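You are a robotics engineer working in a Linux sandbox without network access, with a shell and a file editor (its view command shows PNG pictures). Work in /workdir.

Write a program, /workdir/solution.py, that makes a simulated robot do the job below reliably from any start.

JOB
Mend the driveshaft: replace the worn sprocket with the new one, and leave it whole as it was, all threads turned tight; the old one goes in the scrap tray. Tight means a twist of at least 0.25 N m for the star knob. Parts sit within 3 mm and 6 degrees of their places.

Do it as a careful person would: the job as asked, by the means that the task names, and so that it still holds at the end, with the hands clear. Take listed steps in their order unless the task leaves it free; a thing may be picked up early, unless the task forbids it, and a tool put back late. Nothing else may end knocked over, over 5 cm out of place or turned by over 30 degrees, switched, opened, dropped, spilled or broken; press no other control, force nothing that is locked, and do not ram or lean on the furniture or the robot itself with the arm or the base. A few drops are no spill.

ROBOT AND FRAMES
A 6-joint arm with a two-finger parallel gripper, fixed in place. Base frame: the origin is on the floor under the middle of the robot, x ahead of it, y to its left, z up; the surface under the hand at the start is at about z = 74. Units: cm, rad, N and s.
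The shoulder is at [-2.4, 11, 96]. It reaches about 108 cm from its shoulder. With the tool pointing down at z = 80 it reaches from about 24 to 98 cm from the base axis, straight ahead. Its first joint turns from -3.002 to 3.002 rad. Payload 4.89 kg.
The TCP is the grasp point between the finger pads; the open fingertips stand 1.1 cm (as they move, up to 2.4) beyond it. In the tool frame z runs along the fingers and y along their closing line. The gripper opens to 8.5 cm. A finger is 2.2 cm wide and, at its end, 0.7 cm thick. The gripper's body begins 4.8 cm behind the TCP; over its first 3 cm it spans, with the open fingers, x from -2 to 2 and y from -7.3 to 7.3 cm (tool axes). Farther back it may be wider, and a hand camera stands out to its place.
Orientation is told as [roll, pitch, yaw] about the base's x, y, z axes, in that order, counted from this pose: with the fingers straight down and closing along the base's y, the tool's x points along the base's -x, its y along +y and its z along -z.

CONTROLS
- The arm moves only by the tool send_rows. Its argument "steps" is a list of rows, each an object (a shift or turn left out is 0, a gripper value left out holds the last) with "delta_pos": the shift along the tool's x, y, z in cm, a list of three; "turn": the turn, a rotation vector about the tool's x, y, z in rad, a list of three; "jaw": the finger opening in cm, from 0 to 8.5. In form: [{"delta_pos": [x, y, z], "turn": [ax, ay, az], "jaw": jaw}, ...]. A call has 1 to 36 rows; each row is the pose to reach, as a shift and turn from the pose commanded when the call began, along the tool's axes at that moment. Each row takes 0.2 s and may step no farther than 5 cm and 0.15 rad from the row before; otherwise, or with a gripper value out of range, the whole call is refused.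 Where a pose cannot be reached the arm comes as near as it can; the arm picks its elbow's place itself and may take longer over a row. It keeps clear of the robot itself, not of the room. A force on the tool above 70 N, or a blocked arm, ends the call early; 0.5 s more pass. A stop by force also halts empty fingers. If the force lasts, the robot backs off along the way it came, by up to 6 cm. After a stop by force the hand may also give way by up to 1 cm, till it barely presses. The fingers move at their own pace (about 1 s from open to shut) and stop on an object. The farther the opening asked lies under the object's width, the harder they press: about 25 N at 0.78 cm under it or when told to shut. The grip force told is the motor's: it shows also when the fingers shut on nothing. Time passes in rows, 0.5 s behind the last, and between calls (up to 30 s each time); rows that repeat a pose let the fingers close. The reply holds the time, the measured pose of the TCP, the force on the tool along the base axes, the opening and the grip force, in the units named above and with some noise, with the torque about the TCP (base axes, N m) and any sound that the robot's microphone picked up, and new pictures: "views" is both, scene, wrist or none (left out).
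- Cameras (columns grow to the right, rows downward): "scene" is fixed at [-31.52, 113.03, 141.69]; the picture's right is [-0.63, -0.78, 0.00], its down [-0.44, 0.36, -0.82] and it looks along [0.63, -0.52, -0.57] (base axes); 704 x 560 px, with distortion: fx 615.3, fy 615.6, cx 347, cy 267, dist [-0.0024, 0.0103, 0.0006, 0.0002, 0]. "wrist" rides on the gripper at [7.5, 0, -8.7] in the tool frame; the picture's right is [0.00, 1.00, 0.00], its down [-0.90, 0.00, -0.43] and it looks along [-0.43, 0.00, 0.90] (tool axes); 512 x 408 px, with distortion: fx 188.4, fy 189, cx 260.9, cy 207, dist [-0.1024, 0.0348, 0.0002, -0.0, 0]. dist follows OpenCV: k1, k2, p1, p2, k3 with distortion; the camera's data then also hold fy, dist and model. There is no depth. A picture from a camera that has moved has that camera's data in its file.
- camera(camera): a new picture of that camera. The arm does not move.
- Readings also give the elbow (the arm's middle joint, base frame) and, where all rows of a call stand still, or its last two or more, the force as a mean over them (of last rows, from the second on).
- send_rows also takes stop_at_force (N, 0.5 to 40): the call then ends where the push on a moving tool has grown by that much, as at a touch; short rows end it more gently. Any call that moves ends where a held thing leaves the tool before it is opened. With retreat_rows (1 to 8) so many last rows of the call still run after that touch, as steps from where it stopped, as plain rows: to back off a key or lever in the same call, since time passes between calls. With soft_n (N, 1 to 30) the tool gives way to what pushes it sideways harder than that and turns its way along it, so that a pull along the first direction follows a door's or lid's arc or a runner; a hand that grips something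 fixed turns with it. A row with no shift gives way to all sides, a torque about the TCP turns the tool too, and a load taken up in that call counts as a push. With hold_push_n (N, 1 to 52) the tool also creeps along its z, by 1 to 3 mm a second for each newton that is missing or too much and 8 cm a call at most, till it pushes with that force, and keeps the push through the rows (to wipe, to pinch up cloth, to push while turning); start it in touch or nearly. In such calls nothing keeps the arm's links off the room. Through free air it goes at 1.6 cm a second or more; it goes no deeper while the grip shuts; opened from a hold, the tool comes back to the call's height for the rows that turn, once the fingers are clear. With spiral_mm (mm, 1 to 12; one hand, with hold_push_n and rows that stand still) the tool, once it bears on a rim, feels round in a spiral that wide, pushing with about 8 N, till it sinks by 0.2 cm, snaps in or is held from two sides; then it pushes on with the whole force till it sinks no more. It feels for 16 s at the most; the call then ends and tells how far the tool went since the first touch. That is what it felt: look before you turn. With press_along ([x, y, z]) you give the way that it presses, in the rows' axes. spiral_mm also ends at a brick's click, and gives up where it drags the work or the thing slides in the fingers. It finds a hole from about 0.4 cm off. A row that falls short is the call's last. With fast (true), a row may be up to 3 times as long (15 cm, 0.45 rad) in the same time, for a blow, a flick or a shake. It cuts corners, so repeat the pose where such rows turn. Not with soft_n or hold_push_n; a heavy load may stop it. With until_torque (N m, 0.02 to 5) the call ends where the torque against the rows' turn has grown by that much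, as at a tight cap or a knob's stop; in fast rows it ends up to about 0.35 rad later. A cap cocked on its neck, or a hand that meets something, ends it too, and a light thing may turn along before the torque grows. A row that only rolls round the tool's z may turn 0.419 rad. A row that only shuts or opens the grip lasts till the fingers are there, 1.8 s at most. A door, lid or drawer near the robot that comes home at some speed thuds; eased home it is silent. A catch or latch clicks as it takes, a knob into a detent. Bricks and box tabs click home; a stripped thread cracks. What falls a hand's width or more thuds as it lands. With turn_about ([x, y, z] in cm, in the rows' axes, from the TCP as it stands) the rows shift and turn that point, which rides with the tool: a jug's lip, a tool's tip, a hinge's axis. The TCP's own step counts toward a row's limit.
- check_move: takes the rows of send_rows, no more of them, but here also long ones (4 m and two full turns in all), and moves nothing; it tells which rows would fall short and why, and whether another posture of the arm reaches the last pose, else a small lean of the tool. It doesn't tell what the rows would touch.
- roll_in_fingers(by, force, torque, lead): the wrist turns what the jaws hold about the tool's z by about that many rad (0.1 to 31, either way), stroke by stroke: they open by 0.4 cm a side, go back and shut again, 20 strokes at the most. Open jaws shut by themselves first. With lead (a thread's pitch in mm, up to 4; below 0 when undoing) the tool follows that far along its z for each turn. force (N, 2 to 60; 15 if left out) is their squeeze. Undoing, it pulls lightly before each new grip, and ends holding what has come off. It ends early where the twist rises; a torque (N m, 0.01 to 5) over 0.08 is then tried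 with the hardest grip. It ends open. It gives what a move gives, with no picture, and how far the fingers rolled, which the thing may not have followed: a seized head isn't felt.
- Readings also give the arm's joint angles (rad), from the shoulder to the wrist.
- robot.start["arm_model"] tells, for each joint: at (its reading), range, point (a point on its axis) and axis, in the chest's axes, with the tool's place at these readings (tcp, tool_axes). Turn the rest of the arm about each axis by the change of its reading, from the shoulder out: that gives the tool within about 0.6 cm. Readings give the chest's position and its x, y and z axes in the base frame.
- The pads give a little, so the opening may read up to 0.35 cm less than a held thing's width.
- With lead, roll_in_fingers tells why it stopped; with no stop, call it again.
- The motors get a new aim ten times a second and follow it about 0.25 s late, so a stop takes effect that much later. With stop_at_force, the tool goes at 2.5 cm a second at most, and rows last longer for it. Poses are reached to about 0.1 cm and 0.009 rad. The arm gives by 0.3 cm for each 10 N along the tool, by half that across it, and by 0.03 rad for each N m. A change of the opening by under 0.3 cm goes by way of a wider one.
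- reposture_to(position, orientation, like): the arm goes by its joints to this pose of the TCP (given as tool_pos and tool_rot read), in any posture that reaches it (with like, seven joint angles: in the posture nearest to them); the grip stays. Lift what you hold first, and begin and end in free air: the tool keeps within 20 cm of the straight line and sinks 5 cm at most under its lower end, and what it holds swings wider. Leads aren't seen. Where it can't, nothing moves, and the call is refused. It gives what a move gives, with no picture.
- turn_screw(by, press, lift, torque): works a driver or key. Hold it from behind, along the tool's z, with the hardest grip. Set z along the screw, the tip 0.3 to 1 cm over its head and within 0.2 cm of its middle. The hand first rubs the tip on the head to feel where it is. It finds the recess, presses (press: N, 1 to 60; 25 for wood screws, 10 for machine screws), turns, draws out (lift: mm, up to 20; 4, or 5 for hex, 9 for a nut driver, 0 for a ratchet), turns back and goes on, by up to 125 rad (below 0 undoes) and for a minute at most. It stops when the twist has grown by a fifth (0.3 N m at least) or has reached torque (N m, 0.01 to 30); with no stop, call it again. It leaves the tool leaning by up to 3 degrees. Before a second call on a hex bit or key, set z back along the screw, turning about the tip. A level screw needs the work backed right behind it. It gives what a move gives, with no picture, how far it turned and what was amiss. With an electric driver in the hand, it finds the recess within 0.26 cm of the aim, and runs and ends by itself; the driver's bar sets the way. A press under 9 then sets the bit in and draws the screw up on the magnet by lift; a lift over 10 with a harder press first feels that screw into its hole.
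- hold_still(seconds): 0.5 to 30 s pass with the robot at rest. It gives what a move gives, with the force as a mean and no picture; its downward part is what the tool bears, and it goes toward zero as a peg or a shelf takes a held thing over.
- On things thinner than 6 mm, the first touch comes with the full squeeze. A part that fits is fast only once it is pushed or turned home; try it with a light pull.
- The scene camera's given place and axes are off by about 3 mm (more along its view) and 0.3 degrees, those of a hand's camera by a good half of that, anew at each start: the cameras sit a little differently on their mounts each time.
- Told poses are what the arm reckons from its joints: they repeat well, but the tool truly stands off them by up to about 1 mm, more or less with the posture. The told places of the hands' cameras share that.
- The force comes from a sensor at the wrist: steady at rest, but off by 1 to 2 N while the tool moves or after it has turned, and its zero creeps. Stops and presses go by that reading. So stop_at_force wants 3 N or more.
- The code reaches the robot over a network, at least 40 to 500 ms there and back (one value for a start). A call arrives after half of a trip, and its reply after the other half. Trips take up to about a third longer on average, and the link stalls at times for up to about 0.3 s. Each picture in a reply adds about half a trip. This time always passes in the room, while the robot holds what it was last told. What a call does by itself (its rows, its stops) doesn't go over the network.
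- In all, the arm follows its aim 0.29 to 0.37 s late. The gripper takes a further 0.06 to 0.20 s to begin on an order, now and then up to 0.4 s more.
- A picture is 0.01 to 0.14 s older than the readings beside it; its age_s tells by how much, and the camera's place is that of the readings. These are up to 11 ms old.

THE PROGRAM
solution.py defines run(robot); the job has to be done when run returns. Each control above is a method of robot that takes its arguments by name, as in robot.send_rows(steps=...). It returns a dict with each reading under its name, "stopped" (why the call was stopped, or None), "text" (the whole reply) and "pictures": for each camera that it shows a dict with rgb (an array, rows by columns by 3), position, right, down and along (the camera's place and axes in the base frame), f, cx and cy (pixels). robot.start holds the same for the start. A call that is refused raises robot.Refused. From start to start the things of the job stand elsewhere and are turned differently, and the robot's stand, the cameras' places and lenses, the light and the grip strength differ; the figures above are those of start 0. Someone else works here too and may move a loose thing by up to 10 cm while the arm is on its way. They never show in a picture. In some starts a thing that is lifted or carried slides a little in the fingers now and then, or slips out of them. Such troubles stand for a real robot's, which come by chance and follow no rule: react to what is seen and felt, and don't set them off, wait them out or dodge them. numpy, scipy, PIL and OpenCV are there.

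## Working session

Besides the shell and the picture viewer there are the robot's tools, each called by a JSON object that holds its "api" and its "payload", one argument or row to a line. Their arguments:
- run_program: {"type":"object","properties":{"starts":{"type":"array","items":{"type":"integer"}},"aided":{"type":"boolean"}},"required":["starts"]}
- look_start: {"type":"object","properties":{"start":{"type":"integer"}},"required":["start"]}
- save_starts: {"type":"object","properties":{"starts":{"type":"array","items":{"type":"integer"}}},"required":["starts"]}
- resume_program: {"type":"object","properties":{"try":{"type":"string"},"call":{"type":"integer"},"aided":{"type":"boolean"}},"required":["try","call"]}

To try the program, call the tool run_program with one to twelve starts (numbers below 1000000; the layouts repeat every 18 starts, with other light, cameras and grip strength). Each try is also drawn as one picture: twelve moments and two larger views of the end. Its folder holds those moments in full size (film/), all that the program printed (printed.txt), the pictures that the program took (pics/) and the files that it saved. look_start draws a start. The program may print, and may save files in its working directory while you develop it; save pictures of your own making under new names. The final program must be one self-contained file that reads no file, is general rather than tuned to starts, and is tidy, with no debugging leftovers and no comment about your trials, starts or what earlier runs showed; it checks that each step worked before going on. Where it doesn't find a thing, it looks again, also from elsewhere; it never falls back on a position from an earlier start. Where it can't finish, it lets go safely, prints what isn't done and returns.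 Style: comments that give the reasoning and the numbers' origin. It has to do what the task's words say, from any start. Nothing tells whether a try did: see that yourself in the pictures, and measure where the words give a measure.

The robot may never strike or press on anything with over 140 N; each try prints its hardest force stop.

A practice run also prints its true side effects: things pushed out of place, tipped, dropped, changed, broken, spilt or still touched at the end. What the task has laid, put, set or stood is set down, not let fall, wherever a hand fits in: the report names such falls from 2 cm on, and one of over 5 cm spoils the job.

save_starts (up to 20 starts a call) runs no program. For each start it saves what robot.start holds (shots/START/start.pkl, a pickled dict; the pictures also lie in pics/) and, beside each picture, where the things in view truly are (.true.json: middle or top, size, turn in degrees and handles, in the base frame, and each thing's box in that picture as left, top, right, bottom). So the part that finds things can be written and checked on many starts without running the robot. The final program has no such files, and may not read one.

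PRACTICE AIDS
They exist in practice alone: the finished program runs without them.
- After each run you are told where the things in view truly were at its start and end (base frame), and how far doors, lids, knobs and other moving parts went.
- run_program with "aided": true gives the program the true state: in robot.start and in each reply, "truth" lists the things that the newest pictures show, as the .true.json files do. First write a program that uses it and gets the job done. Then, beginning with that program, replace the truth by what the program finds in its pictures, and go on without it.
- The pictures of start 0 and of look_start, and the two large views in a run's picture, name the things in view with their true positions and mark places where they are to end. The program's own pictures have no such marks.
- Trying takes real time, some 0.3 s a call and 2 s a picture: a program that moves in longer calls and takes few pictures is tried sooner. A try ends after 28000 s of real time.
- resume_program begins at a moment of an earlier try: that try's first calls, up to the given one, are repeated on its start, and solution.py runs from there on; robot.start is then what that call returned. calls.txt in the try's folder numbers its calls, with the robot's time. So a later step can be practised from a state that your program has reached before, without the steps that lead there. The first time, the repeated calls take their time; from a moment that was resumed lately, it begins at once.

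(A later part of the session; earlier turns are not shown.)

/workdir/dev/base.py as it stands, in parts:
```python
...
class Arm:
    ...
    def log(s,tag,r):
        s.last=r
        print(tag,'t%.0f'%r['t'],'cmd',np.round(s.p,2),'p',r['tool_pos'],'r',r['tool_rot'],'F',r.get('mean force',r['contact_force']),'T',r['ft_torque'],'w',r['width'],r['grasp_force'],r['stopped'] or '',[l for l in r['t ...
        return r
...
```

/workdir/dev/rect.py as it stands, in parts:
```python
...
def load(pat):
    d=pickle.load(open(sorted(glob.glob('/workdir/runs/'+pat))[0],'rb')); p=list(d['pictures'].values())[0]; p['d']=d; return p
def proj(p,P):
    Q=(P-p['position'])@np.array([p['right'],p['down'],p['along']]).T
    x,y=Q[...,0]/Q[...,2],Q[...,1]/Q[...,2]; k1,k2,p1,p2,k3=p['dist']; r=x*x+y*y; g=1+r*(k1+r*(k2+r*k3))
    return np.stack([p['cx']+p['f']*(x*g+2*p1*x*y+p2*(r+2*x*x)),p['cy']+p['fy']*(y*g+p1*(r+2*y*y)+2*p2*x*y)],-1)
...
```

{"api": "resume_program", "payload": {
  "try": "006_start0",
  "call": 268,
  "aided": true
}}

```text
start 0: the program ran to its end; ended at 740 s after 202 calls; force stops 0; side effects: none; picture: runs/007_start0/film.png
truly, at the start (base frame, cm): new sprocket middle [36.5, 43.2, 76.2], turned 131.0 degrees; spacer collar middle [39.2, 60.5, 84.9], turned -45.0 degrees; star knob middle [39.2, 60.5, 87.3], turned -45.0 degrees; worn sprocket middle [39.2, 60.5, 81.7], turned -45.0 degrees; scrap tray top [18.4, 86.3, 74.4], turned -45.0 degrees
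truly, at the end (base frame, cm): new sprocket middle [39.2, 60.5, 81.7], turned 136.0 degrees; spacer collar middle [39.2, 60.5, 84.9], turned -47.0 degrees; star knob middle [39.2, 60.5, 87.3], turned 95.0 degrees; worn sprocket middle [18.4, 86.3, 76.6], turned -45.0 degrees; scrap tray top [18.4, 86.3, 74.4], turned -45.0 degrees; leaflet middle [58.2, 83.9, 87.3], turned -60.0 degrees; scrap tray middle [18.4, 86.3, 75.5], turned -45.0 degrees
c [39.2, 60.5, 84.9] -47.0 0; star [39.2, 60.5, 87.3] 96.0 0; worn [18.4, 86.3, 76.6] -45.0 0;
twist t699 cmd [39.3  60.5  88.52] p [39.29, 60.49, 88.54] r [-0.002, -0.007, 0.433] F [-2.1, -2.9, 0.6] T [0.39, -0.36, 0.92] w 4.73 24.8  
AVG tight 0.412 4.75 [0.71, 0.44, 0.4, 0.38, 0.38] 0.462 chest axes: [[1.0, 0.0, 0.0], [0.0, 1.0, 0.0], [0.0, 0.0, 1.0]]
   shot k new  [39.2, 60.5, 81.7] 136.0 0; spac [39.2, 60.5, 84.9] -47.0 0; star [39.2, 60.5, 87.3] 96.0 0; worn [18.4, 86.3, 76.6] -45.0 0;
twist t706 cmd [39.3  60.5  88.52] p [39.27, 60.46, 88.55] r [0.0, -0.007, 0.344] F [-1.2, -1.6, 0.7] T [0.25, -0.4, 0.72] w 4.85 25.2  
AVG tight 0.332 4.85 [0.23, 0.51, 0.11, 0.12, 0.28] 0.25 chest axes: [[1.0, 0.0, 0.0], [0.0, 1.0, 0.0], [0.0, 0.0, 1.0]]
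   shot k new  [39.2, 60.5, 81.7] 136.0 0; spac [39.2, 60.5, 84.9] -47.0 0; star [39.2, 60.5, 87.3] 96.0 0; worn [18.4, 86.3, 76.6] -45.0 0;
twist t713 cmd [39.3  60.5  88.52] p [39.26, 60.46, 88.5] r [0.0, -0.005, 0.271] F [-1.4, -2.2, 0.8] T [0.51, -0.28, 0.83] w 4.92 24.8  
AVG tight 0.248 4.92 [0.52, 0.12, 0.32, 0.11, -0.12] 0.19 chest axes: [[1.0, 0.0, 0.0], [0.0, 1.0, 0.0], [0.0, 0.0, 1.0]]
   shot k new  [39.2, 60.5, 81.7] 136.0 0; spac [39.2, 60.5, 84.9] -47.0 0; star [39.2, 60.5, 87.3] 95.0 0; worn [18.4, 86.3, 76.6] -45.0 0;
twist t720 cmd [39.3  60.5  88.52] p [39.23, 60.48, 88.51] r [0.0, 0.0, 0.18] F [-2.5, -1.6, 0.8] T [-0.3, -0.4, 0.4] w 4.97 25.0  
AVG tight 0.169 4.97 [0.21, 0.26, 0.16, 0.2, 0.09] 0.184 chest axes: [[1.0, 0.0, 0.0], [0.0, 1.0, 0.0], [0.0, 0.0, 1.0]]
   shot k new  [39.2, 60.5, 81.7] 136.0 0; spac [39.2, 60.5, 84.9] -47.0 0; star [39.2, 60.5, 87.3] 95.0 0; worn [18.4, 86.3, 76.6] -45.0 0;
twist t726 cmd [39.3  60.5  88.52] p [39.35, 60.49, 88.52] r [-0.002, 0.0, 0.11] F [-1.4, -3.6, 0.9] T [0.44, -0.46, 0.64] w 4.97 25.0  
AVG tight 0.088 4.97 [0.18, 0.25, 0.16, 0.09, -0.02] 0.132 chest axes: [[1.0, 0.0, 0.0], [0.0, 1.0, 0.0], [0.0, 0.0, 1.0]]
   shot k new  [39.2, 60.5, 81.7] 136.0 0; spac [39.2, 60.5, 84.9] -47.0 0; star [39.2, 60.5, 87.3] 95.0 0; worn [18.4, 86.3, 76.6] -45.0 0;
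go t734 cmd [39.3  60.5  88.52] p [39.26, 60.53, 88.55] r [0.001, -0.007, 0.087] F [-2.11, -2.67, 1.26] T [0.32, -0.36, -0.15] w 6.55 0.0  
   shot k new  [39.2, 60.5, 81.7] 136.0 0; spac [39.2, 60.5, 84.9] -47.0 0; star [39.2, 60.5, 87.3] 95.0 0; worn [18.4, 86.3, 76.6] -45.0 0;
AVG open 0.087 6.55 [-0.14, -0.14, -0.15, -0.14, -0.14] -0.142 chest axes: [[1.0, 0.0, 0.0], [0.0, 1.0, 0.0], [0.0, 0.0, 1.0]]
```

```bash
cd /workdir; grep -v -E '^(go|twist)' runs/007*/printed.txt | sed 's/worn \[.*//; s/new .*star/star/' | cut -c1-200 | sed 's/joints allow.*//'; grep -i -E 'sound|crack' runs/007*/printed.txt
```

```text
AVG open 0.7 6.48 [-0.11, -0.11, -0.1, -0.1, -0.11] -0.106 chest axes: [[1.0, 0.0, 0.0], [0.0, 1.0, 0.0], [0.0, 0.0, 1.0]]
t: 555.2
tool_pos: [39.3, 60.5, 88.52]
tool_rot: [0.0, -0.002, 0.7]
contact_force: [-1.0, -1.5, 1.2]
mean force: [-1.24, -1.45, 1.33]
ft_torque: [0.19, -0.16, -0.1]
width: 6.48
grasp_force: 0.1
joint angles: [0.873, 0.581, 0.0, 1.491, 2.073, 1.573, 0.175]
elbow: [20.52, 18.32, 131.52]
chest position: [0.01, 0.02, 96.0]
chest axes: [[1.0, 0.0, 0.0], [0.0, 1.0, 0.0], [0.0, 0.0, 1.0]]
grip t557 cmd [39.3  60.5  88.52] p [39.29, 60.5, 88.53] r [0.0, -0.002, 0.698] F [-1.46, -1.34, 1.49] T [0.29, -0.51, 0.08] w 4.44 21.4  
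AVG grip 0.698 4.44 [-0.06, -0.29, -0.26, 0.07, -0.07] -0.122 chest axes: [[1.0, 0.0, 0.0], [0.0, 1.0, 0.0], [0.0, 0.0, 1.0]]
AVG undo 0.733 4.49 [-0.71, -0.24, -0.47, -0.41, -0.48] -0.462 chest axes: [[1.0, 0.0, 0.0], [0.0, 1.0, 0.0], [0.0, 0.0, 1.0]]
   shot k star [39.2, 60.5, 87.3] 101.0 0; 
AVG undo 0.775 4.49 [-0.73, -0.3, -0.14, -0.52, -0.44] -0.426 chest axes: [[1.0, 0.0, 0.0], [0.0, 1.0, 0.0], [0.0, 0.0, 1.0]]
   shot k star [39.2, 60.5, 87.3] 103.0 0; 
AVG undo 0.812 4.49 [-0.56, -0.35, -0.12, -0.39, -0.39] -0.362 chest axes: [[1.0, 0.0, 0.0], [0.0, 1.0, 0.0], [0.0, 0.0, 1.0]]
   shot k star [39.2, 60.5, 87.3] 105.0 0; 
AVG undo 0.855 4.44 [-0.23, -0.23, -0.41, -0.33, -0.15] -0.27 chest axes: [[1.0, 0.0, 0.0], [0.0, 1.0, 0.0], [0.0, 0.0, 1.0]]
   shot k star [39.2, 60.5, 87.3] 108.0 0; 
AVG undo 0.899 4.44 [0.01, -0.32, -0.02, -0.22, -0.17] -0.144 chest axes: [[1.0, 0.0, 0.0], [0.0, 1.0, 0.0], [0.0, 0.0, 1.0]]
   shot k star [39.2, 60.5, 87.3] 111.0 0; 
AVG undo 0.943 4.44 [-0.16, 0.02, -0.07, -0.23, -0.25] -0.138 chest axes: [[1.0, 0.0, 0.0], [0.0, 1.0, 0.0], [0.0, 0.0, 1.0]]
   shot k star [39.2, 60.5, 87.3] 114.0 0; 
AVG undo 0.982 4.44 [-0.01, -0.17, -0.2, 0.06, 0.04] -0.056 chest axes: [[1.0, 0.0, 0.0], [0.0, 1.0, -0.0001], [0.0, 0.0001, 1.0]]
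   shot k star [39.2, 60.5, 87.3] 116.0 0; 
AVG undo 1.017 4.44 [-0.01, -0.06, -0.2, 0.04, -0.01] -0.048 chest axes: [[1.0, 0.0, 0.0], [0.0, 1.0, 0.0], [0.0, 0.0, 1.0]]
   shot k star [39.2, 60.5, 87.3] 118.0 0; 
AVG undo 1.061 4.44 [0.02, 0.04, -0.15, -0.14, -0.15] -0.076 chest axes: [[1.0, 0.0, 0.0], [0.0, 1.0, 0.0], [0.0, 0.0, 1.0]]
   shot k star [39.2, 60.5, 87.3] 121.0 0; 
AVG loose 1.36 4.44 [0.0, -0.06, -0.06, -0.01, -0.08] -0.042 chest axes: [[1.0, 0.0, 0.0], [0.0, 1.0, 0.0], [0.0, 0.0, 1.0]]
   shot k star [39.2, 60.5, 87.4] 138.0 0; 
AVG tight 1.283 4.44 [-0.01, -0.03, -0.08, -0.08, -0.01] -0.042 chest axes: [[1.0, 0.0, 0.0], [0.0, 1.0, 0.0], [0.0, 0.0, 1.0]]
   shot k star [39.2, 60.5, 87.4] 133.0 0; 
AVG tight 1.202 4.44 [-0.02, -0.03, -0.01, -0.02, 0.0] -0.016 chest axes: [[1.0, 0.0, 0.0], [0.0, 1.0, 0.0], [0.0, 0.0, 1.0]]
   shot k star [39.2, 60.5, 87.3] 129.0 0; 
AVG tight 1.119 4.44 [-0.15, -0.05, 0.02, -0.02, -0.13] -0.066 chest axes: [[1.0, 0.0, -0.0001], [0.0, 1.0, 0.0], [0.0001, 0.0, 1.0]]
   shot k star [39.2, 60.5, 87.3] 124.0 0; 
AVG tight 1.047 4.44 [-0.1, 0.06, 0.07, -0.1, -0.18] -0.05 chest axes: [[1.0, 0.0, 0.0], [0.0, 1.0, 0.0], [0.0, 0.0, 1.0]]
   shot k star [39.2, 60.5, 87.3] 120.0 0; 
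AVG tight 0.964 4.44 [-0.17, -0.03, 0.07, 0.03, -0.1] -0.04 chest axes: [[1.0, 0.0, 0.0], [0.0, 1.0, -0.0001], [0.0, 0.0001, 1.0]]
   shot k star [39.2, 60.5, 87.3] 115.0 0; 
AVG tight 0.885 4.44 [-0.14, 0.04, 0.13, -0.17, -0.1] -0.048 chest axes: [[1.0, 0.0, 0.0], [0.0, 1.0, 0.0], [0.0, 0.0, 1.0]]
   shot k star [39.2, 60.5, 87.3] 111.0 0; 
AVG tight 0.81 4.44 [0.04, -0.13, -0.1, 0.24, 0.23] 0.056 chest axes: [[1.0, 0.0, 0.0], [0.0, 1.0, 0.0], [0.0, 0.0, 1.0]]
   shot k star [39.2, 60.5, 87.3] 107.0 0; 
AVG tight 0.73 4.49 [0.38, 0.22, -0.03, 0.33, -0.06] 0.168 chest axes: [[1.0, 0.0, 0.0], [0.0, 1.0, 0.0], [0.0, 0.0, 1.0]]
   shot k star [39.2, 60.5, 87.3] 103.0 0; 
AVG tight 0.651 4.49 [0.37, 0.53, 0.02, 0.06, 0.32] 0.26 chest axes: [[1.0, 0.0, 0.0], [0.0, 1.0, 0.0], [0.0, 0.0, 1.0]]
   shot k star [39.2, 60.5, 87.3] 99.0 0; 
AVG tight 0.574 4.56 [0.78, 0.48, 0.22, 0.38, 0.23] 0.418 chest axes: [[1.0, 0.0, 0.0], [0.0, 1.0, 0.0], [0.0, 0.0, 1.0]]
   shot k star [39.2, 60.5, 87.3] 98.0 0; 
AVG tight 0.491 4.63 [0.35, 0.21, 0.27, 0.29, 0.31] 0.286 chest axes: [[1.0, 0.0, 0.0], [0.0, 1.0, 0.0001], [0.0, -0.0001, 1.0]]
   shot k star [39.2, 60.5, 87.3] 96.0 0; 
AVG tight 0.412 4.75 [0.71, 0.44, 0.4, 0.38, 0.38] 0.462 chest axes: [[1.0, 0.0, 0.0], [0.0, 1.0, 0.0], [0.0, 0.0, 1.0]]
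   shot k star [39.2, 60.5, 87.3] 96.0 0; 
AVG tight 0.332 4.85 [0.23, 0.51, 0.11, 0.12, 0.28] 0.25 chest axes: [[1.0, 0.0, 0.0], [0.0, 1.0, 0.0], [0.0, 0.0, 1.0]]
   shot k star [39.2, 60.5, 87.3] 96.0 0; 
AVG tight 0.248 4.92 [0.52, 0.12, 0.32, 0.11, -0.12] 0.19 chest axes: [[1.0, 0.0, 0.0], [0.0, 1.0, 0.0], [0.0, 0.0, 1.0]]
   shot k star [39.2, 60.5, 87.3] 95.0 0; 
AVG tight 0.169 4.97 [0.21, 0.26, 0.16, 0.2, 0.09] 0.184 chest axes: [[1.0, 0.0, 0.0], [0.0, 1.0, 0.0], [0.0, 0.0, 1.0]]
   shot k star [39.2, 60.5, 87.3] 95.0 0; 
AVG tight 0.088 4.97 [0.18, 0.25, 0.16, 0.09, -0.02] 0.132 chest axes: [[1.0, 0.0, 0.0], [0.0, 1.0, 0.0], [0.0, 0.0, 1.0]]
   shot k star [39.2, 60.5, 87.3] 95.0 0; 
   shot k star [39.2, 60.5, 87.3] 95.0 0; 
AVG open 0.087 6.55 [-0.14, -0.14, -0.15, -0.14, -0.14] -0.142 chest axes: [[1.0, 0.0, 0.0], [0.0, 1.0, 0.0], [0.0, 0.0, 1.0]]
```

```bash
cd /workdir; df -h . | tail -1; cat > dev/meas.py <<'EOF'
# rough polar profiles of the parts from rectified views, and colour statistics over the saved starts
import sys; sys.path.insert(0,'dev')
from rect import *
import json
def samp(p,P):
    uv=proj(p,np.asarray(P,float)); im=cv2.GaussianBlur(p['rgb'].astype('f4'),(0,0),1)
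    uv=uv.reshape(-1,2); ok=(uv[:,0]>0)&(uv[:,0]<im.shape[1]-1)&(uv[:,1]>0)&(uv[:,1]<(im.shape[0]-1 if im.shape[0]>500 else 230))
    uv=uv[ok].round().astype(int)
    return np.median(im[uv[:,1],uv[:,0]],0) if ok.sum()>5 else np.full(3,np.nan)
def ring(c,r,z): 
    a=np.linspace(0,6.28,60); return np.c_[c[0]+r*np.cos(a),c[1]+r*np.sin(a),a*0+z]
def f(c,t=None):
    L=np.log(c+6)-(0 if t is None else np.log(t+6)); return '%5.2f %5.2f %5.2f'%(L[1],L[0]-L[1],L[2]-L[1])
for cam in ('scene','wrist'):
  for s in range(18):
    p=pickle.load(open(f'shots/{s}/start.pkl','rb'))['pictures'][cam]
    T={t['name']:t.get('centre',t.get('top')) for t in json.load(open(f'shots/{s}/pics/000_scene.true.json'))['things']}
    t=samp(p,ring(T['star knob'],14,74))
    if np.isnan(t[0]): continue
    g=p['rgb'].astype('f4')[...,1]; n=np.median(abs(g-cv2.GaussianBlur(g,(0,0),1.5)))*1.5
    print(cam[0],'%2d'%s,f(t),'|med',f(np.median(p['rgb'].reshape(-1,3),0),t),'|new',f(samp(p,ring(T['new sprocket'],4.3,76)),t),'|worn',f(samp(p,ring(T['worn sprocket'],4.3,81.5)),t),'|knob',f(samp(p,ring(T['star knob'],1,88.8)),t),'|tray',f(samp(p,ring(T['scrap tray'],5,74.4)),t),'n%.1f'%n)
EOF
python3 dev/meas.py
```

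```text
/dev/vda        252G  1.6G   80G   2% /
s  0  4.51 -0.14 -0.06 |med -0.03  0.04 -0.01 |new  0.62  0.10  0.03 |worn -0.13  0.22 -0.19 |knob -0.64  0.08  0.06 |tray -0.42  0.83 -0.01 n2.2
s  1  4.69 -0.07 -0.10 |med -0.06  0.04  0.00 |new  0.65  0.12  0.02 |worn -0.16  0.25 -0.24 |knob -0.93  0.11  0.08 |tray -0.79  1.12 -0.10 n1.5
s  2  4.94 -0.10 -0.07 |med -0.02  0.03 -0.00 |new  0.54  0.12  0.03 |worn -0.14  0.24 -0.22 |knob -0.78  0.10  0.07 |tray -0.53  0.88 -0.03 n1.0
s  3  4.87 -0.05 -0.13 |med -0.04  0.03 -0.00 |new  0.58  0.09  0.04 |worn -0.15  0.24 -0.23 |knob -0.86  0.09  0.07 |tray -0.57  0.96 -0.05 n0.9
s  4  4.79 -0.08 -0.11 |med -0.03  0.02 -0.00 |new  0.59  0.11  0.01 |worn -0.17  0.23 -0.23 |knob -0.79  0.09  0.07 |tray -0.57  0.94 -0.04 n2.2
s  5  4.92 -0.07 -0.10 |med -0.05  0.04 -0.00 |new  0.54  0.11  0.03 |worn -0.17  0.26 -0.19 |knob -0.71  0.10  0.06 |tray -0.45  0.84 -0.02 n2.5
s  6  4.88 -0.09 -0.09 |med -0.02  0.04 -0.02 |new  0.57  0.11  0.03 |worn -0.18  0.23 -0.21 |knob -0.71  0.10  0.06 |tray -0.44  0.86 -0.02 n1.4
s  7  4.85 -0.10 -0.11 |med -0.17  0.08  0.02 |new  0.68  0.12  0.03 |worn -0.17  0.26 -0.25 |knob -0.97  0.10  0.08 |tray -0.76  1.14 -0.11 n1.0
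s  8  4.57 -0.08 -0.07 |med -0.16  0.07 -0.02 |new  0.60  0.12  0.02 |worn -0.18  0.24 -0.24 |knob -0.95  0.09  0.07 |tray -0.67  1.08 -0.07 n0.9
s  9  4.72 -0.11 -0.03 |med -0.06  0.05 -0.00 |new  0.56  0.12  0.01 |worn -0.16  0.25 -0.22 |knob -0.80  0.10  0.07 |tray -0.46  0.88 -0.03 n1.9
s 10  4.67 -0.08 -0.15 |med -0.15  0.07  0.01 |new  0.64  0.12  0.04 |worn -0.20  0.21 -0.24 |knob -0.51  0.02  0.01 |tray -0.73  1.14 -0.12 n1.0
s 11  4.69 -0.14 -0.07 |med -0.10  0.04  0.02 |new  0.61  0.12  0.01 |worn -0.13  0.25 -0.25 |knob -0.91  0.10  0.07 |tray -0.74  1.14 -0.11 n1.2
s 12  4.98 -0.07 -0.12 |med -0.20  0.05 -0.00 |new  0.58  0.08  0.04 |worn -0.16  0.25 -0.24 |knob -0.91  0.10  0.08 |tray -0.75  1.10 -0.10 n2.1
s 13  4.72 -0.08 -0.06 |med -0.00  0.04  0.00 |new  0.64  0.11  0.01 |worn -0.10  0.22 -0.19 |knob -0.58  0.09  0.06 |tray -0.52  0.83 -0.03 n2.6
s 14  4.92 -0.06 -0.15 |med -0.09  0.04  0.01 |new  0.50  0.10  0.04 |worn -0.15  0.23 -0.20 |knob -0.75  0.10  0.08 |tray -0.49  0.86 -0.02 n1.7
s 15  4.85 -0.10 -0.10 |med -0.18  0.06  0.00 |new  0.64  0.11  0.03 |worn -0.06  0.25 -0.24 |knob -0.83  0.10  0.08 |tray -0.74  1.10 -0.10 n0.9
s 16  4.77 -0.06 -0.10 |med -0.34  0.08  0.01 |new  0.60  0.11  0.03 |worn -0.13  0.25 -0.26 |knob -0.94  0.09  0.08 |tray -0.72  1.12 -0.10 n1.3
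s 17  4.86 -0.09 -0.08 |med -0.08  0.04 -0.01 |new  0.58  0.11  0.02 |worn -0.16  0.24 -0.22 |knob -0.78  0.11  0.08 |tray -0.49  0.87 -0.02 n2.1
w  0  4.71 -0.15 -0.00 |med -0.04  0.03  0.00 |new  0.58  0.13  0.02 |worn -0.18  0.25 -0.24 |knob -0.93  0.10  0.08 |tray -0.73  1.15 -0.10 n1.0
w  2  4.85 -0.16 -0.02 |med -0.04  0.04  0.01 |new  0.55  0.13  0.02 |worn -0.15  0.25 -0.25 |knob -0.90  0.10  0.06 |tray   nan   nan   nan n1.4
w  3  4.88 -0.08 -0.12 |med -0.01  0.02  0.01 |new  0.57  0.10  0.03 |worn -0.12  0.25 -0.24 |knob -0.94  0.10  0.08 |tray   nan   nan   nan n2.4
w  5  4.82 -0.10 -0.08 |med -0.04  0.03  0.01 |new  0.51  0.09  0.06 |worn -0.10  0.24 -0.23 |knob -0.84  0.09  0.06 |tray   nan   nan   nan n2.7
w  6  5.00 -0.11 -0.11 |med  0.01  0.02  0.01 |new  0.55  0.12  0.04 |worn -0.16  0.25 -0.24 |knob -0.91  0.10  0.08 |tray -0.71  1.11 -0.11 n1.0
w  8  4.77 -0.10 -0.03 |med -0.05  0.02  0.01 |new   nan   nan   nan |worn -0.24  0.24 -0.25 |knob   nan   nan   nan |tray -0.75  1.12 -0.11 n1.9
w  9  4.93 -0.08 -0.05 |med -0.33  0.06  0.02 |new   nan   nan   nan |worn   nan   nan   nan |knob   nan   nan   nan |tray -0.71  1.07 -0.09 n2.1
w 10  4.85 -0.08 -0.11 |med -0.08  0.04  0.01 |new   nan   nan   nan |worn   nan   nan   nan |knob   nan   nan   nan |tray -0.73  1.11 -0.10 n1.4
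w 11  4.86 -0.11 -0.08 |med -0.24  0.10  0.02 |new   nan   nan   nan |worn   nan   nan   nan |knob   nan   nan   nan |tray -0.69  1.09 -0.09 n1.6
w 13  4.66 -0.11 -0.06 |med  0.04  0.02  0.03 |new  0.57  0.11  0.03 |worn -0.09  0.25 -0.25 |knob -0.86  0.10  0.08 |tray   nan   nan   nan n1.1
w 14  4.96 -0.06 -0.14 |med -0.08  0.03 -0.00 |new   nan   nan   nan |worn -0.19  0.23 -0.25 |knob   nan   nan   nan |tray -0.74  1.08 -0.11 n1.4
w 17  4.85 -0.09 -0.10 |med -0.08  0.04  0.02 |new   nan   nan   nan |worn -0.19  0.25 -0.23 |knob   nan   nan   nan |tray -0.73  1.11 -0.10 n2.0
```

```bash
cd /workdir; cat > dev/v0.py <<'EOF'
import cv2
import numpy as np
from scipy.spatial.transform import Rotation

def pose(p=(0, 0, 0), turn=(0, 0, 0)):
    T = np.eye(4)
    T[:3, :3] = Rotation.from_rotvec(turn).as_matrix()
    T[:3, 3] = p
    return T
inv = np.linalg.inv
def apply(T, P): return P @ T[:3, :3].T + T[:3, 3]
def sample(im, uv):
    uv = uv.astype(np.float32)
    return cv2.remap(im, uv[..., 0], uv[..., 1], cv2.INTER_LINEAR)
class View:
    def __init__(s, pic):
        s.pic = pic; s.T = np.eye(4)
        s.T[:3] = np.array([pic[k] for k in ('right', 'down', 'along', 'position')]).T
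        im = np.sqrt(cv2.GaussianBlur(pic['rgb'].astype('f4'), (0, 0), .7))
        s.gx = cv2.Scharr(im, -1, 1, 0) / 32; s.gy = cv2.Scharr(im, -1, 0, 1) / 32
    def px(s, Q):
        p=s.pic
        x,y=Q[...,0]/Q[...,2],Q[...,1]/Q[...,2]; k1,k2,p1,p2,k3=p['dist']; r=x*x+y*y; g=1+r*(k1+r*(k2+r*k3))
        return np.stack([p['cx']+p['f']*(x*g+2*p1*x*y+p2*(r+2*x*x)),p['cy']+p['fy']*(y*g+p1*(r+2*y*y)+2*p2*x*y)],-1)
def square(side): return lambda a: side/2/np.maximum(abs(np.cos(a)),abs(np.sin(a)))
def circle(r): return lambda a: r+0*a
class Shape:
    def __init__(s, prisms):
        s.prisms=prisms; P=[];T=[];C=[];K=[]
        for rad,z0,z1,n,kind in prisms:
            if not n: continue
            a=(np.arange(n)+.5)*2*np.pi/n
            xy=lambda a: rad(a)[:,None]*np.c_[np.cos(a),np.sin(a)]
            t=xy(a+.005)-xy(a-.005); t/=np.linalg.norm(t,axis=1)[:,None]
            for z,c in ((z0,-1),(z1,1)):
                P.append(np.c_[xy(a),a*0+z]); T.append(np.c_[t,a*0]); C+= [c]*n; K+=[kind]*n
        s.P=np.vstack(P); s.T=np.vstack(T); s.C=np.array(C); s.K=np.array(K)
    def visible(s,eye):
        d=eye-s.P; cap=d[:,2]*s.C>0; side=d[:,0]*s.T[:,1]-d[:,1]*s.T[:,0]>0
        ok=np.where(s.K=='sil',cap!=side,cap)
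        d=d/np.linalg.norm(d,axis=1)[:,None]
        for rad,z0,z1,n,kind in s.prisms:
            if kind=='bore': continue
            e=np.clip((np.array([z0,z1])-s.P[:,2:])/(d[:,2:]+1e-9),.2,14)
            Q=s.P[:,None]+d[:,None]*np.linspace(e[:,0],e[:,1],12,axis=1)[...,None]
            ins=(Q[...,2]>z0-.01)&(Q[...,2]<z1+.01)&(np.hypot(Q[...,0],Q[...,1])<rad(np.arctan2(Q[...,1],Q[...,0]))-.03)
            ok&=~ins.any(1)
        return ok
def match(v,sh,M,reach):
    ok=sh.visible(inv(M)[:3,3]); uv=v.px(apply(M,sh.P))
    ok&=(uv[:,0]>5)&(uv[:,0]<506)&(uv[:,1]>5)&((uv[:,1]<222)|(abs(uv[:,0]-262)<v.gap))&(uv[:,1]<320)
    i=np.nonzero(ok)[0]; uv=uv[i]; t=v.px(apply(M,sh.P[i]+.01*sh.T[i]))-uv; n=t[:,::-1]*[1,-1]/np.linalg.norm(t,axis=1)[:,None]
    o=np.arange(-reach,reach+.01,.25); q=uv[:,None]+o[:,None]*n[:,None]
    g=np.linalg.norm(sample(v.gx,q)*n[:,None,:1]+sample(v.gy,q)*n[:,None,1:],axis=2)
    g=cv2.GaussianBlur(g,(9,1),1.5)
    k=(g*np.exp(-.5*(o/reach)**2)*np.c_[g[:,:1]*0,(g[:,1:-1]>=g[:,2:])&(g[:,1:-1]>=g[:,:-2]),g[:,:1]*0]).argmax(1)
    gk=g[np.arange(len(k)),k]; w=(k>0)*gk**2/(gk**2+.3**2)
    return i,uv+o[k][:,None]*n,n,w
EOF
cat > dev/dims.py <<'EOF'
import sys; sys.path.insert(0,'dev')
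from v0 import *
from rect import load
from scipy.optimize import least_squares
def V(p,gap=58): v=View(load(p+'*pkl')); v.gap=gap; return v
D=dict(cx=0,cy=0,cz=0,ax=0,ay=0,az=0,sx=39.24,sy=60.46,syaw=-.785,kyaw=-.785,plate=14.8,pz=.8,k0=2.2,k1=.28,k2=0,kz0=1.5,kz1=2.8,fl=1.9,flz=.25,
 col=2.15,cz0=0.05,cz1=1.95,cb=2.55,hub=2.55,hz=4.35,sb=2.53,dz=2,t0=6.45,t1=6.35,t2=6.0,t3=5.6,t4=5.55,nx=27.7,ny=41.4,nyaw=np.radians(132),mx=36.5,my=43.2,myaw=np.radians(131),
 Kx=19.34,Ky=60.44,Kyaw=np.radians(105),Cx=25.08,Cy=51.98,Cyaw=-.785,bl=10,blz=2.2)
names=list(D); x0=np.array(list(D.values()),float)
sig=np.array([dict(cx=.15,cy=.15,cz=.2,ax=.003,ay=.003,az=.003,cz0=.05,cz1=.05,hz=.05).get(n,1) for n in names])
def shapes(d):
    star=lambda a:d['k0']+d['k1']*np.cos(6*a)+d['k2']*np.cos(12*a)
    teeth=lambda a:np.interp(abs(np.degrees(a)%18-9),[0,2,4,6.5,9],[d['t%d'%i] for i in range(5)])
    return dict(knob=Shape([(star,d['kz0'],d['kz1'],72,'sil'),(circle(d['fl']),0,d['flz'],0,'sil')]),
      plate=Shape([(square(d['plate']),0,d['pz'],120,'top'),(circle(6.7),5.5,7.5,0,'sil'),(circle(2.8),7.5,14.9,0,'sil')]),
      bare=Shape([(square(d['plate']),0,d['pz'],120,'top'),(circle(2.2),2,13,0,'sil')]),
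      collar=Shape([(circle(d['col']),d['cz0'],d['cz1'],48,'sil'),(square(d['cb']),0,2,40,'bore')]),
      new=Shape([(teeth,0,d['dz'],160,'top'),(circle(d['hub']),d['dz'],d['hz'],48,'top'),(square(d['sb']),0,4.4,40,'bore')]))
def poses(d): return dict(S=pose([d['sx'],d['sy'],74],[0,0,d['syaw']]),k=pose([d['sx'],d['sy'],85.9],[0,0,d['kyaw']]),c=pose([d['sx'],d['sy'],83.9],[0,0,d['syaw']]),**{k:pose([d[k+'x'],d[k+'y'],74],[0,0,d[k+'yaw']]) for k in 'nmKC'})
O=[]
for i in (2,3,4,5,6,9):
    v=V('002*/%02d'%i); O+=[(v,'plate','S'),(v,'knob','k')]
O+=[(V('002*/00'),'new','m')]+[(V('006*/%02d'%i),'new','n') for i in range(5)]
O+=[(V('005*/%02d'%i),'knob','K') for i in range(4)]+[(V('005*/%02d'%i),'collar','c') for i in range(4,8)]+[(V('005*/%02d'%i),'collar','C') for i in range(11,15)]+[(V('005*/%02d'%i),'bare','S') for i in range(22,27)]
def state(x):
    d=dict(zip(names,x)); S=shapes(d); P=poses(d); E=pose(x[:3],x[3:6])
    return [(v,S[s],inv(v.T@E)@P[p]) for v,s,p in O]
x=x0.copy()
for reach in (5,3,2,2):
    Ms=[match(v,s,M,reach) for v,s,M in state(x)]
    def res(x,sep=False):
        L=[((v.px(apply(M,s.P[i]))-q)*n).sum(1)*np.sqrt(w) for (v,s,M),(i,q,n,w) in zip(state(x),Ms)]
        return L if sep else np.concatenate(L+[(x-x0)/sig*.3])
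    x=least_squares(res,x,loss='cauchy',f_scale=.5,x_scale='jac',max_nfev=15).x
print({n:round(float(a),4) for n,a in zip(names,x)})
print([(o[1],round(float(np.median(abs(r))),2)) for o,r in zip(O,res(x,True))])
ims=[]
for j in (2,3,13,17,18,19,25,26):
    v,s,M=state(x)[j]; uv=v.px(apply(M,s.P[Ms[j][0]])); c=(uv.max(0)+uv.min(0))/2; k=440/np.ptp(uv,axis=0).max()
    im=cv2.warpAffine(v.pic['rgb'][:,:,::-1],np.array([[k,0,250-k*c[0]],[0,k,250-k*c[1]]]),(500,500),flags=cv2.INTER_CUBIC); im=(255*(im/255)**.6).astype('u1')
    for p in (uv-c)*k+250: cv2.circle(im,tuple(p.round().astype(int)),1,(0,0,255),-1)
    ims.append(im)
cv2.imwrite('/tmp/a.png',np.vstack([np.hstack(ims[:4]),np.hstack(ims[4:])]))
EOF
time python3 dev/dims.py
```

```text
{'cx': -0.1358, 'cy': 0.0193, 'cz': 0.0059, 'ax': -0.0047, 'ay': 0.0022, 'az': -0.0008, 'sx': 39.345, 'sy': 60.3793, 'syaw': -0.7817, 'kyaw': -0.784, 'plate': 14.845, 'pz': 0.8282, 'k0': 2.1595, 'k1': 0.2756, 'k2': 0.009, 'kz0': 1.3961, 'kz1': 2.797, 'fl': 1.9, 'flz': 0.25, 'col': 2.141, 'cz0': -0.0537, 'cz1': 1.9839, 'cb': 2.5168, 'hub': 2.5675, 'hz': 4.2898, 'sb': 2.5016, 'dz': 1.7828, 't0': 6.5262, 't1': 6.5294, 't2': 6.122, 't3': 5.6152, 't4': 5.6913, 'nx': 27.7997, 'ny': 41.3755, 'nyaw': 2.3002, 'mx': 36.594, 'my': 43.1433, 'myaw': 2.287, 'Kx': 19.4614, 'Ky': 60.3543, 'Kyaw': 1.837, 'Cx': 25.1799, 'Cy': 51.8977, 'Cyaw': -0.7805, 'bl': 10.0, 'blz': 2.2}
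[('plate', 0.0), ('knob', 0.25), ('plate', 0.0), ('knob', 0.27), ('plate', 0.25), ('knob', 0.26), ('plate', 0.24), ('knob', 0.23), ('plate', 0.25), ('knob', 0.26), ('plate', 0.01), ('knob', 0.24), ('new', 0.01), ('new', 0.02), ('new', 0.16), ('new', 0.23), ('new', 0.23), ('new', 0.23), ('knob', 0.25), ('knob', 0.25), ('knob', 0.27), ('knob', 0.23), ('collar', 0.24), ('collar', 0.25), ('collar', 0.25), ('collar', 0.24), ('collar', 0.25), ('collar', 0.23), ('collar', 0.24), ('collar', 0.24), ('bare', 0.24), ('bare', 0.01), ('bare', 0.24), ('bare', 0.01), ('bare', 0.16)]
real	0m24.150s
user	0m19.678s
sys	0m3.527s
```

View /tmp/a.png

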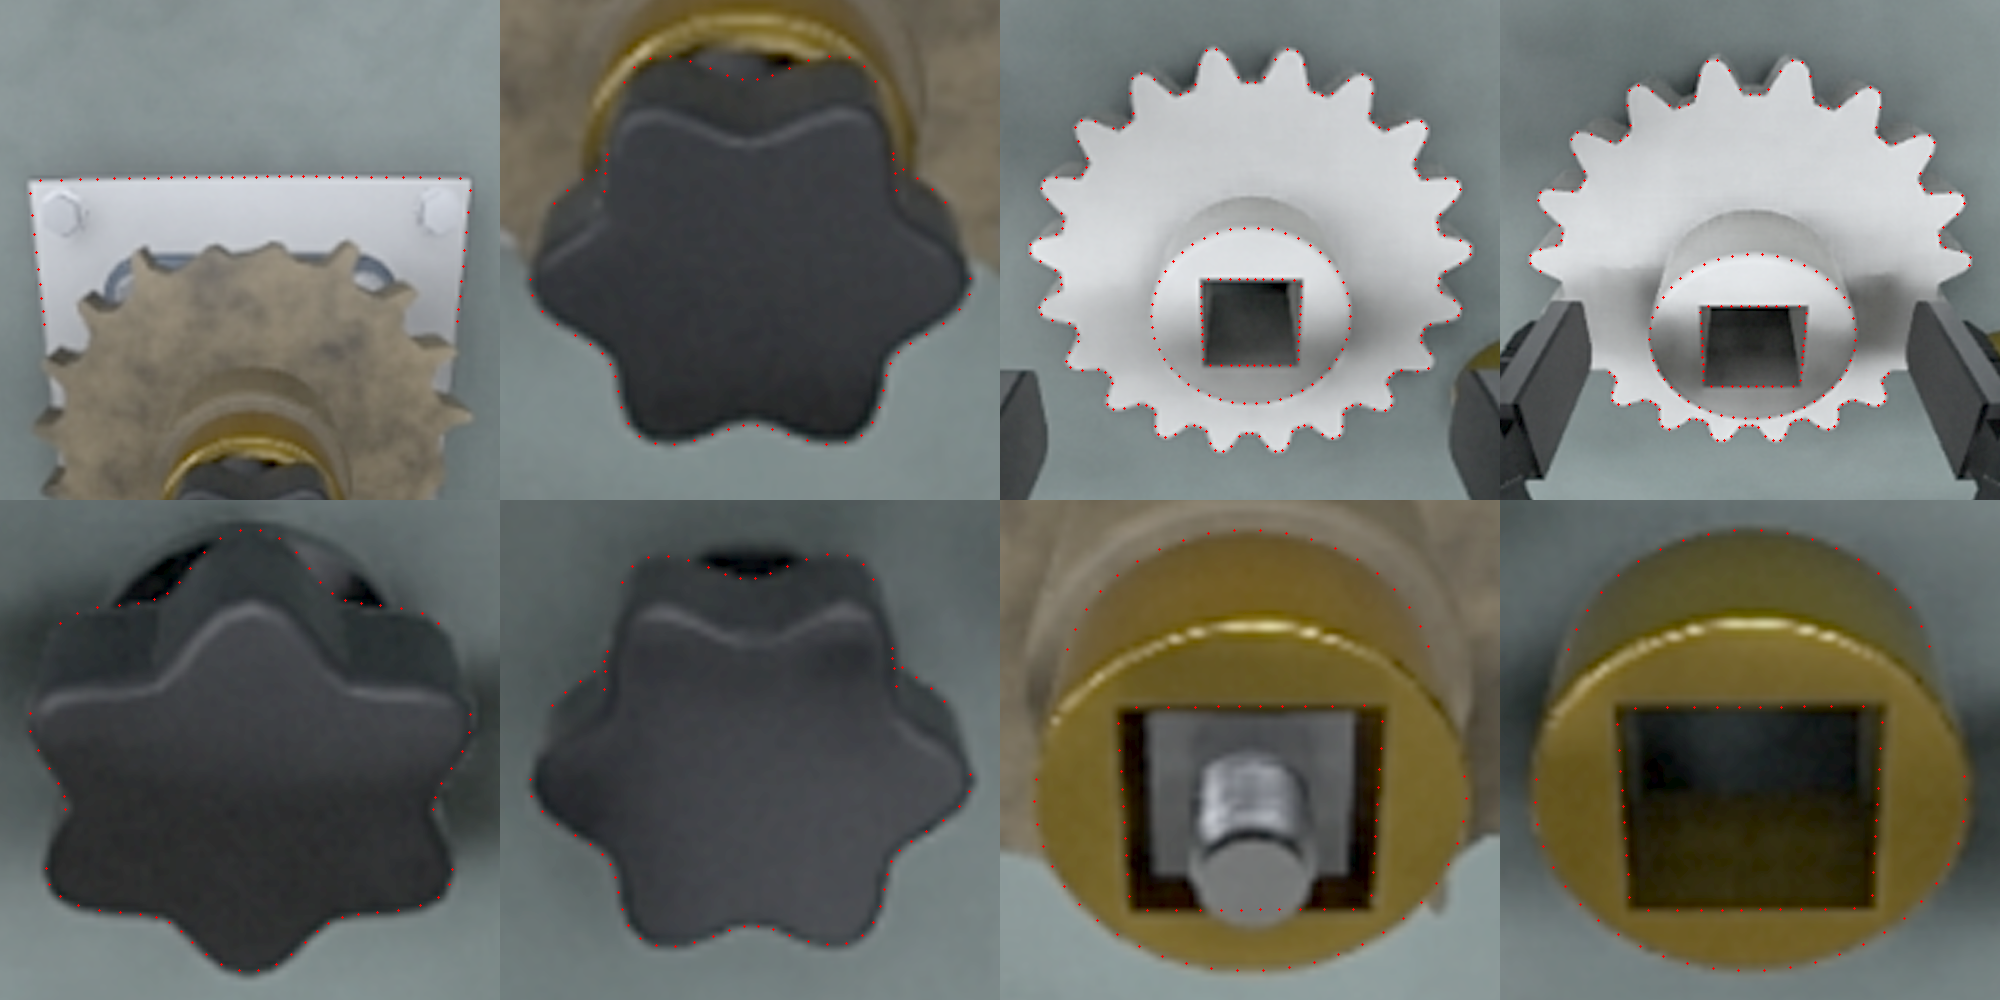

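```bash
cd /workdir; cat >> dev/dims.py <<'EOF'
import re
def toolpose(run,k):
    L=open(__import__('glob').glob('runs/'+run+'/printed.txt')[0]).read().split('\n'); n=-1
    for l in L:
        m=re.search(r'(?:tool_pos:| p) (\[.*?\])(?: ; tool_rot:| r) (\[.*?\])',l)
        if m: last=m
        if l.startswith('   shot'):
            n+=1
            if n==k:
                T=pose(eval(last[1])); T[:3,:3]=Rotation.from_euler('xyz',eval(last[2])).as_matrix()@np.diag([-1.,1,-1]); return T
d=dict(zip(names,x)); S=shapes(d); P=poses(d)
np.set_printoptions(precision=3,suppress=True,linewidth=200)
for run,ks,s,p in (('002*',(2,3,4,5,6,9),'knob','k'),('005*',range(4,8),'collar','c'),('005*',range(22,25),'bare','S'),('006*',range(5),'new','n')):
  for k in ks:
    v=V('%s/%02d'%(run,k)); H=toolpose(run,k); y=np.zeros(4)
    f=lambda y: inv(v.T)@pose(y[:3])@P[p]@pose(turn=[0,0,y[3]])
    for reach in (4,2,2):
        i,q,n,w=match(v,S[s],f(y),reach)
        y=least_squares(lambda y:np.r_[((v.px(apply(f(y),S[s].P[i]))-q)*n).sum(1)*np.sqrt(w),y[2]*1e3],y,loss='soft_l1',f_scale=.5).x
    W=v.T@f(y); print(run,k,s,'mount',(inv(H)@v.T)[:3,3],'tool',H[:3,3],'yaw %.0f'%np.degrees(np.arctan2(-H[1,0],-H[0,0])),'world',W[:3,3],'in tool',(inv(H)@W)[:3,3],'%.2f'%np.degrees(y[3]))
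EOF
python3 dev/dims.py | tail -18
```

```text
002* 2 knob mount [ 7.473 -0.103 -8.7  ] tool [39.16 60.49 99.98] yaw 45 world [39.159 60.321 85.9  ] in tool [ 0.063 -0.12  14.08 ] -0.04
002* 3 knob mount [ 7.463 -0.121 -8.705] tool [39.18 60.48 92.03] yaw 45 world [39.182 60.354 85.9  ] in tool [ 0.075 -0.103  6.13 ] -0.13
002* 4 knob mount [ 7.605 -0.076 -8.755] tool [39.19 60.48 92.07] yaw 135 world [39.36 60.26 85.9 ] in tool [0.288 0.023 6.169] -0.15
002* 5 knob mount [ 7.393  0.058 -8.715] tool [39.21 60.51 92.03] yaw -45 world [39.346 60.546 85.9  ] in tool [-0.059  0.122  6.13 ] -0.04
002* 6 knob mount [ 7.443 -0.114 -8.745] tool [33.53 54.85 92.02] yaw 45 world [39.129 60.346 85.9  ] in tool [-7.808 -0.083  6.167] -0.92
002* 9 knob mount [ 7.456 -0.098 -8.705] tool [39.21 60.46 89.23] yaw 45 world [39.187 60.37  85.9  ] in tool [ 0.073 -0.054  3.33 ] 0.27
005* 4 collar mount [ 7.623 -0.024 -8.741] tool [39.32 60.38 89.92] yaw 135 world [39.353 60.241 83.9  ] in tool [0.146 0.062 6.02 ] -0.51
005* 5 collar mount [ 7.388  0.03  -8.748] tool [39.3  60.38 89.9 ] yaw -45 world [39.354 60.525 83.9  ] in tool [0.047 0.164 6.   ] 0.12
005* 6 collar mount [ 7.459 -0.113 -8.72 ] tool [39.3  60.37 89.9 ] yaw 45 world [39.187 60.367 83.9  ] in tool [0.059 0.084 6.   ] -0.09
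005* 7 collar mount [ 7.429 -0.129 -8.728] tool [39.32 60.4  86.51] yaw 45 world [39.209 60.414 83.9  ] in tool [0.061 0.093 2.61 ] -0.24
005* 22 bare mount [ 7.608 -0.063 -8.73 ] tool [39.11 60.42 90.06] yaw 135 world [39.395 60.197 74.   ] in tool [ 0.359 -0.077 16.06 ] -0.08
005* 23 bare mount [ 7.4    0.039 -8.745] tool [39.13 60.42 90.05] yaw -45 world [39.328 60.5   74.   ] in tool [-0.116  0.196 16.05 ] -0.16
005* 24 bare mount [ 7.44  -0.086 -8.723] tool [39.13 60.41 90.05] yaw 45 world [39.194 60.364 74.   ] in tool [-0.03 -0.11 16.05] -0.13
006* 0 new mount [ 7.476 -0.099 -8.732] tool [27.78 41.43 82.96] yaw 42 world [27.657 41.384 74.   ] in tool [0.078 0.074 8.96 ] -0.06
006* 1 new mount [ 7.606 -0.031 -8.707] tool [27.75 41.38 83.02] yaw 135 world [27.816 41.245 74.   ] in tool [0.079 0.048 9.021] -0.11
006* 2 new mount [ 7.395  0.047 -8.737] tool [27.74 41.39 82.95] yaw -45 world [27.796 41.509 74.   ] in tool [0.09  0.151 8.949] -0.05
006* 3 new mount [ 7.47  -0.108 -8.745] tool [27.71 41.37 82.95] yaw 45 world [27.65  41.351 74.   ] in tool [0.038 0.056 8.95 ] -0.11
006* 4 new mount [ 7.471 -0.09  -8.723] tool [27.77 41.39 78.74] yaw 42 world [27.666 41.393 74.   ] in tool [0.089 0.039 4.74 ] -0.08
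```

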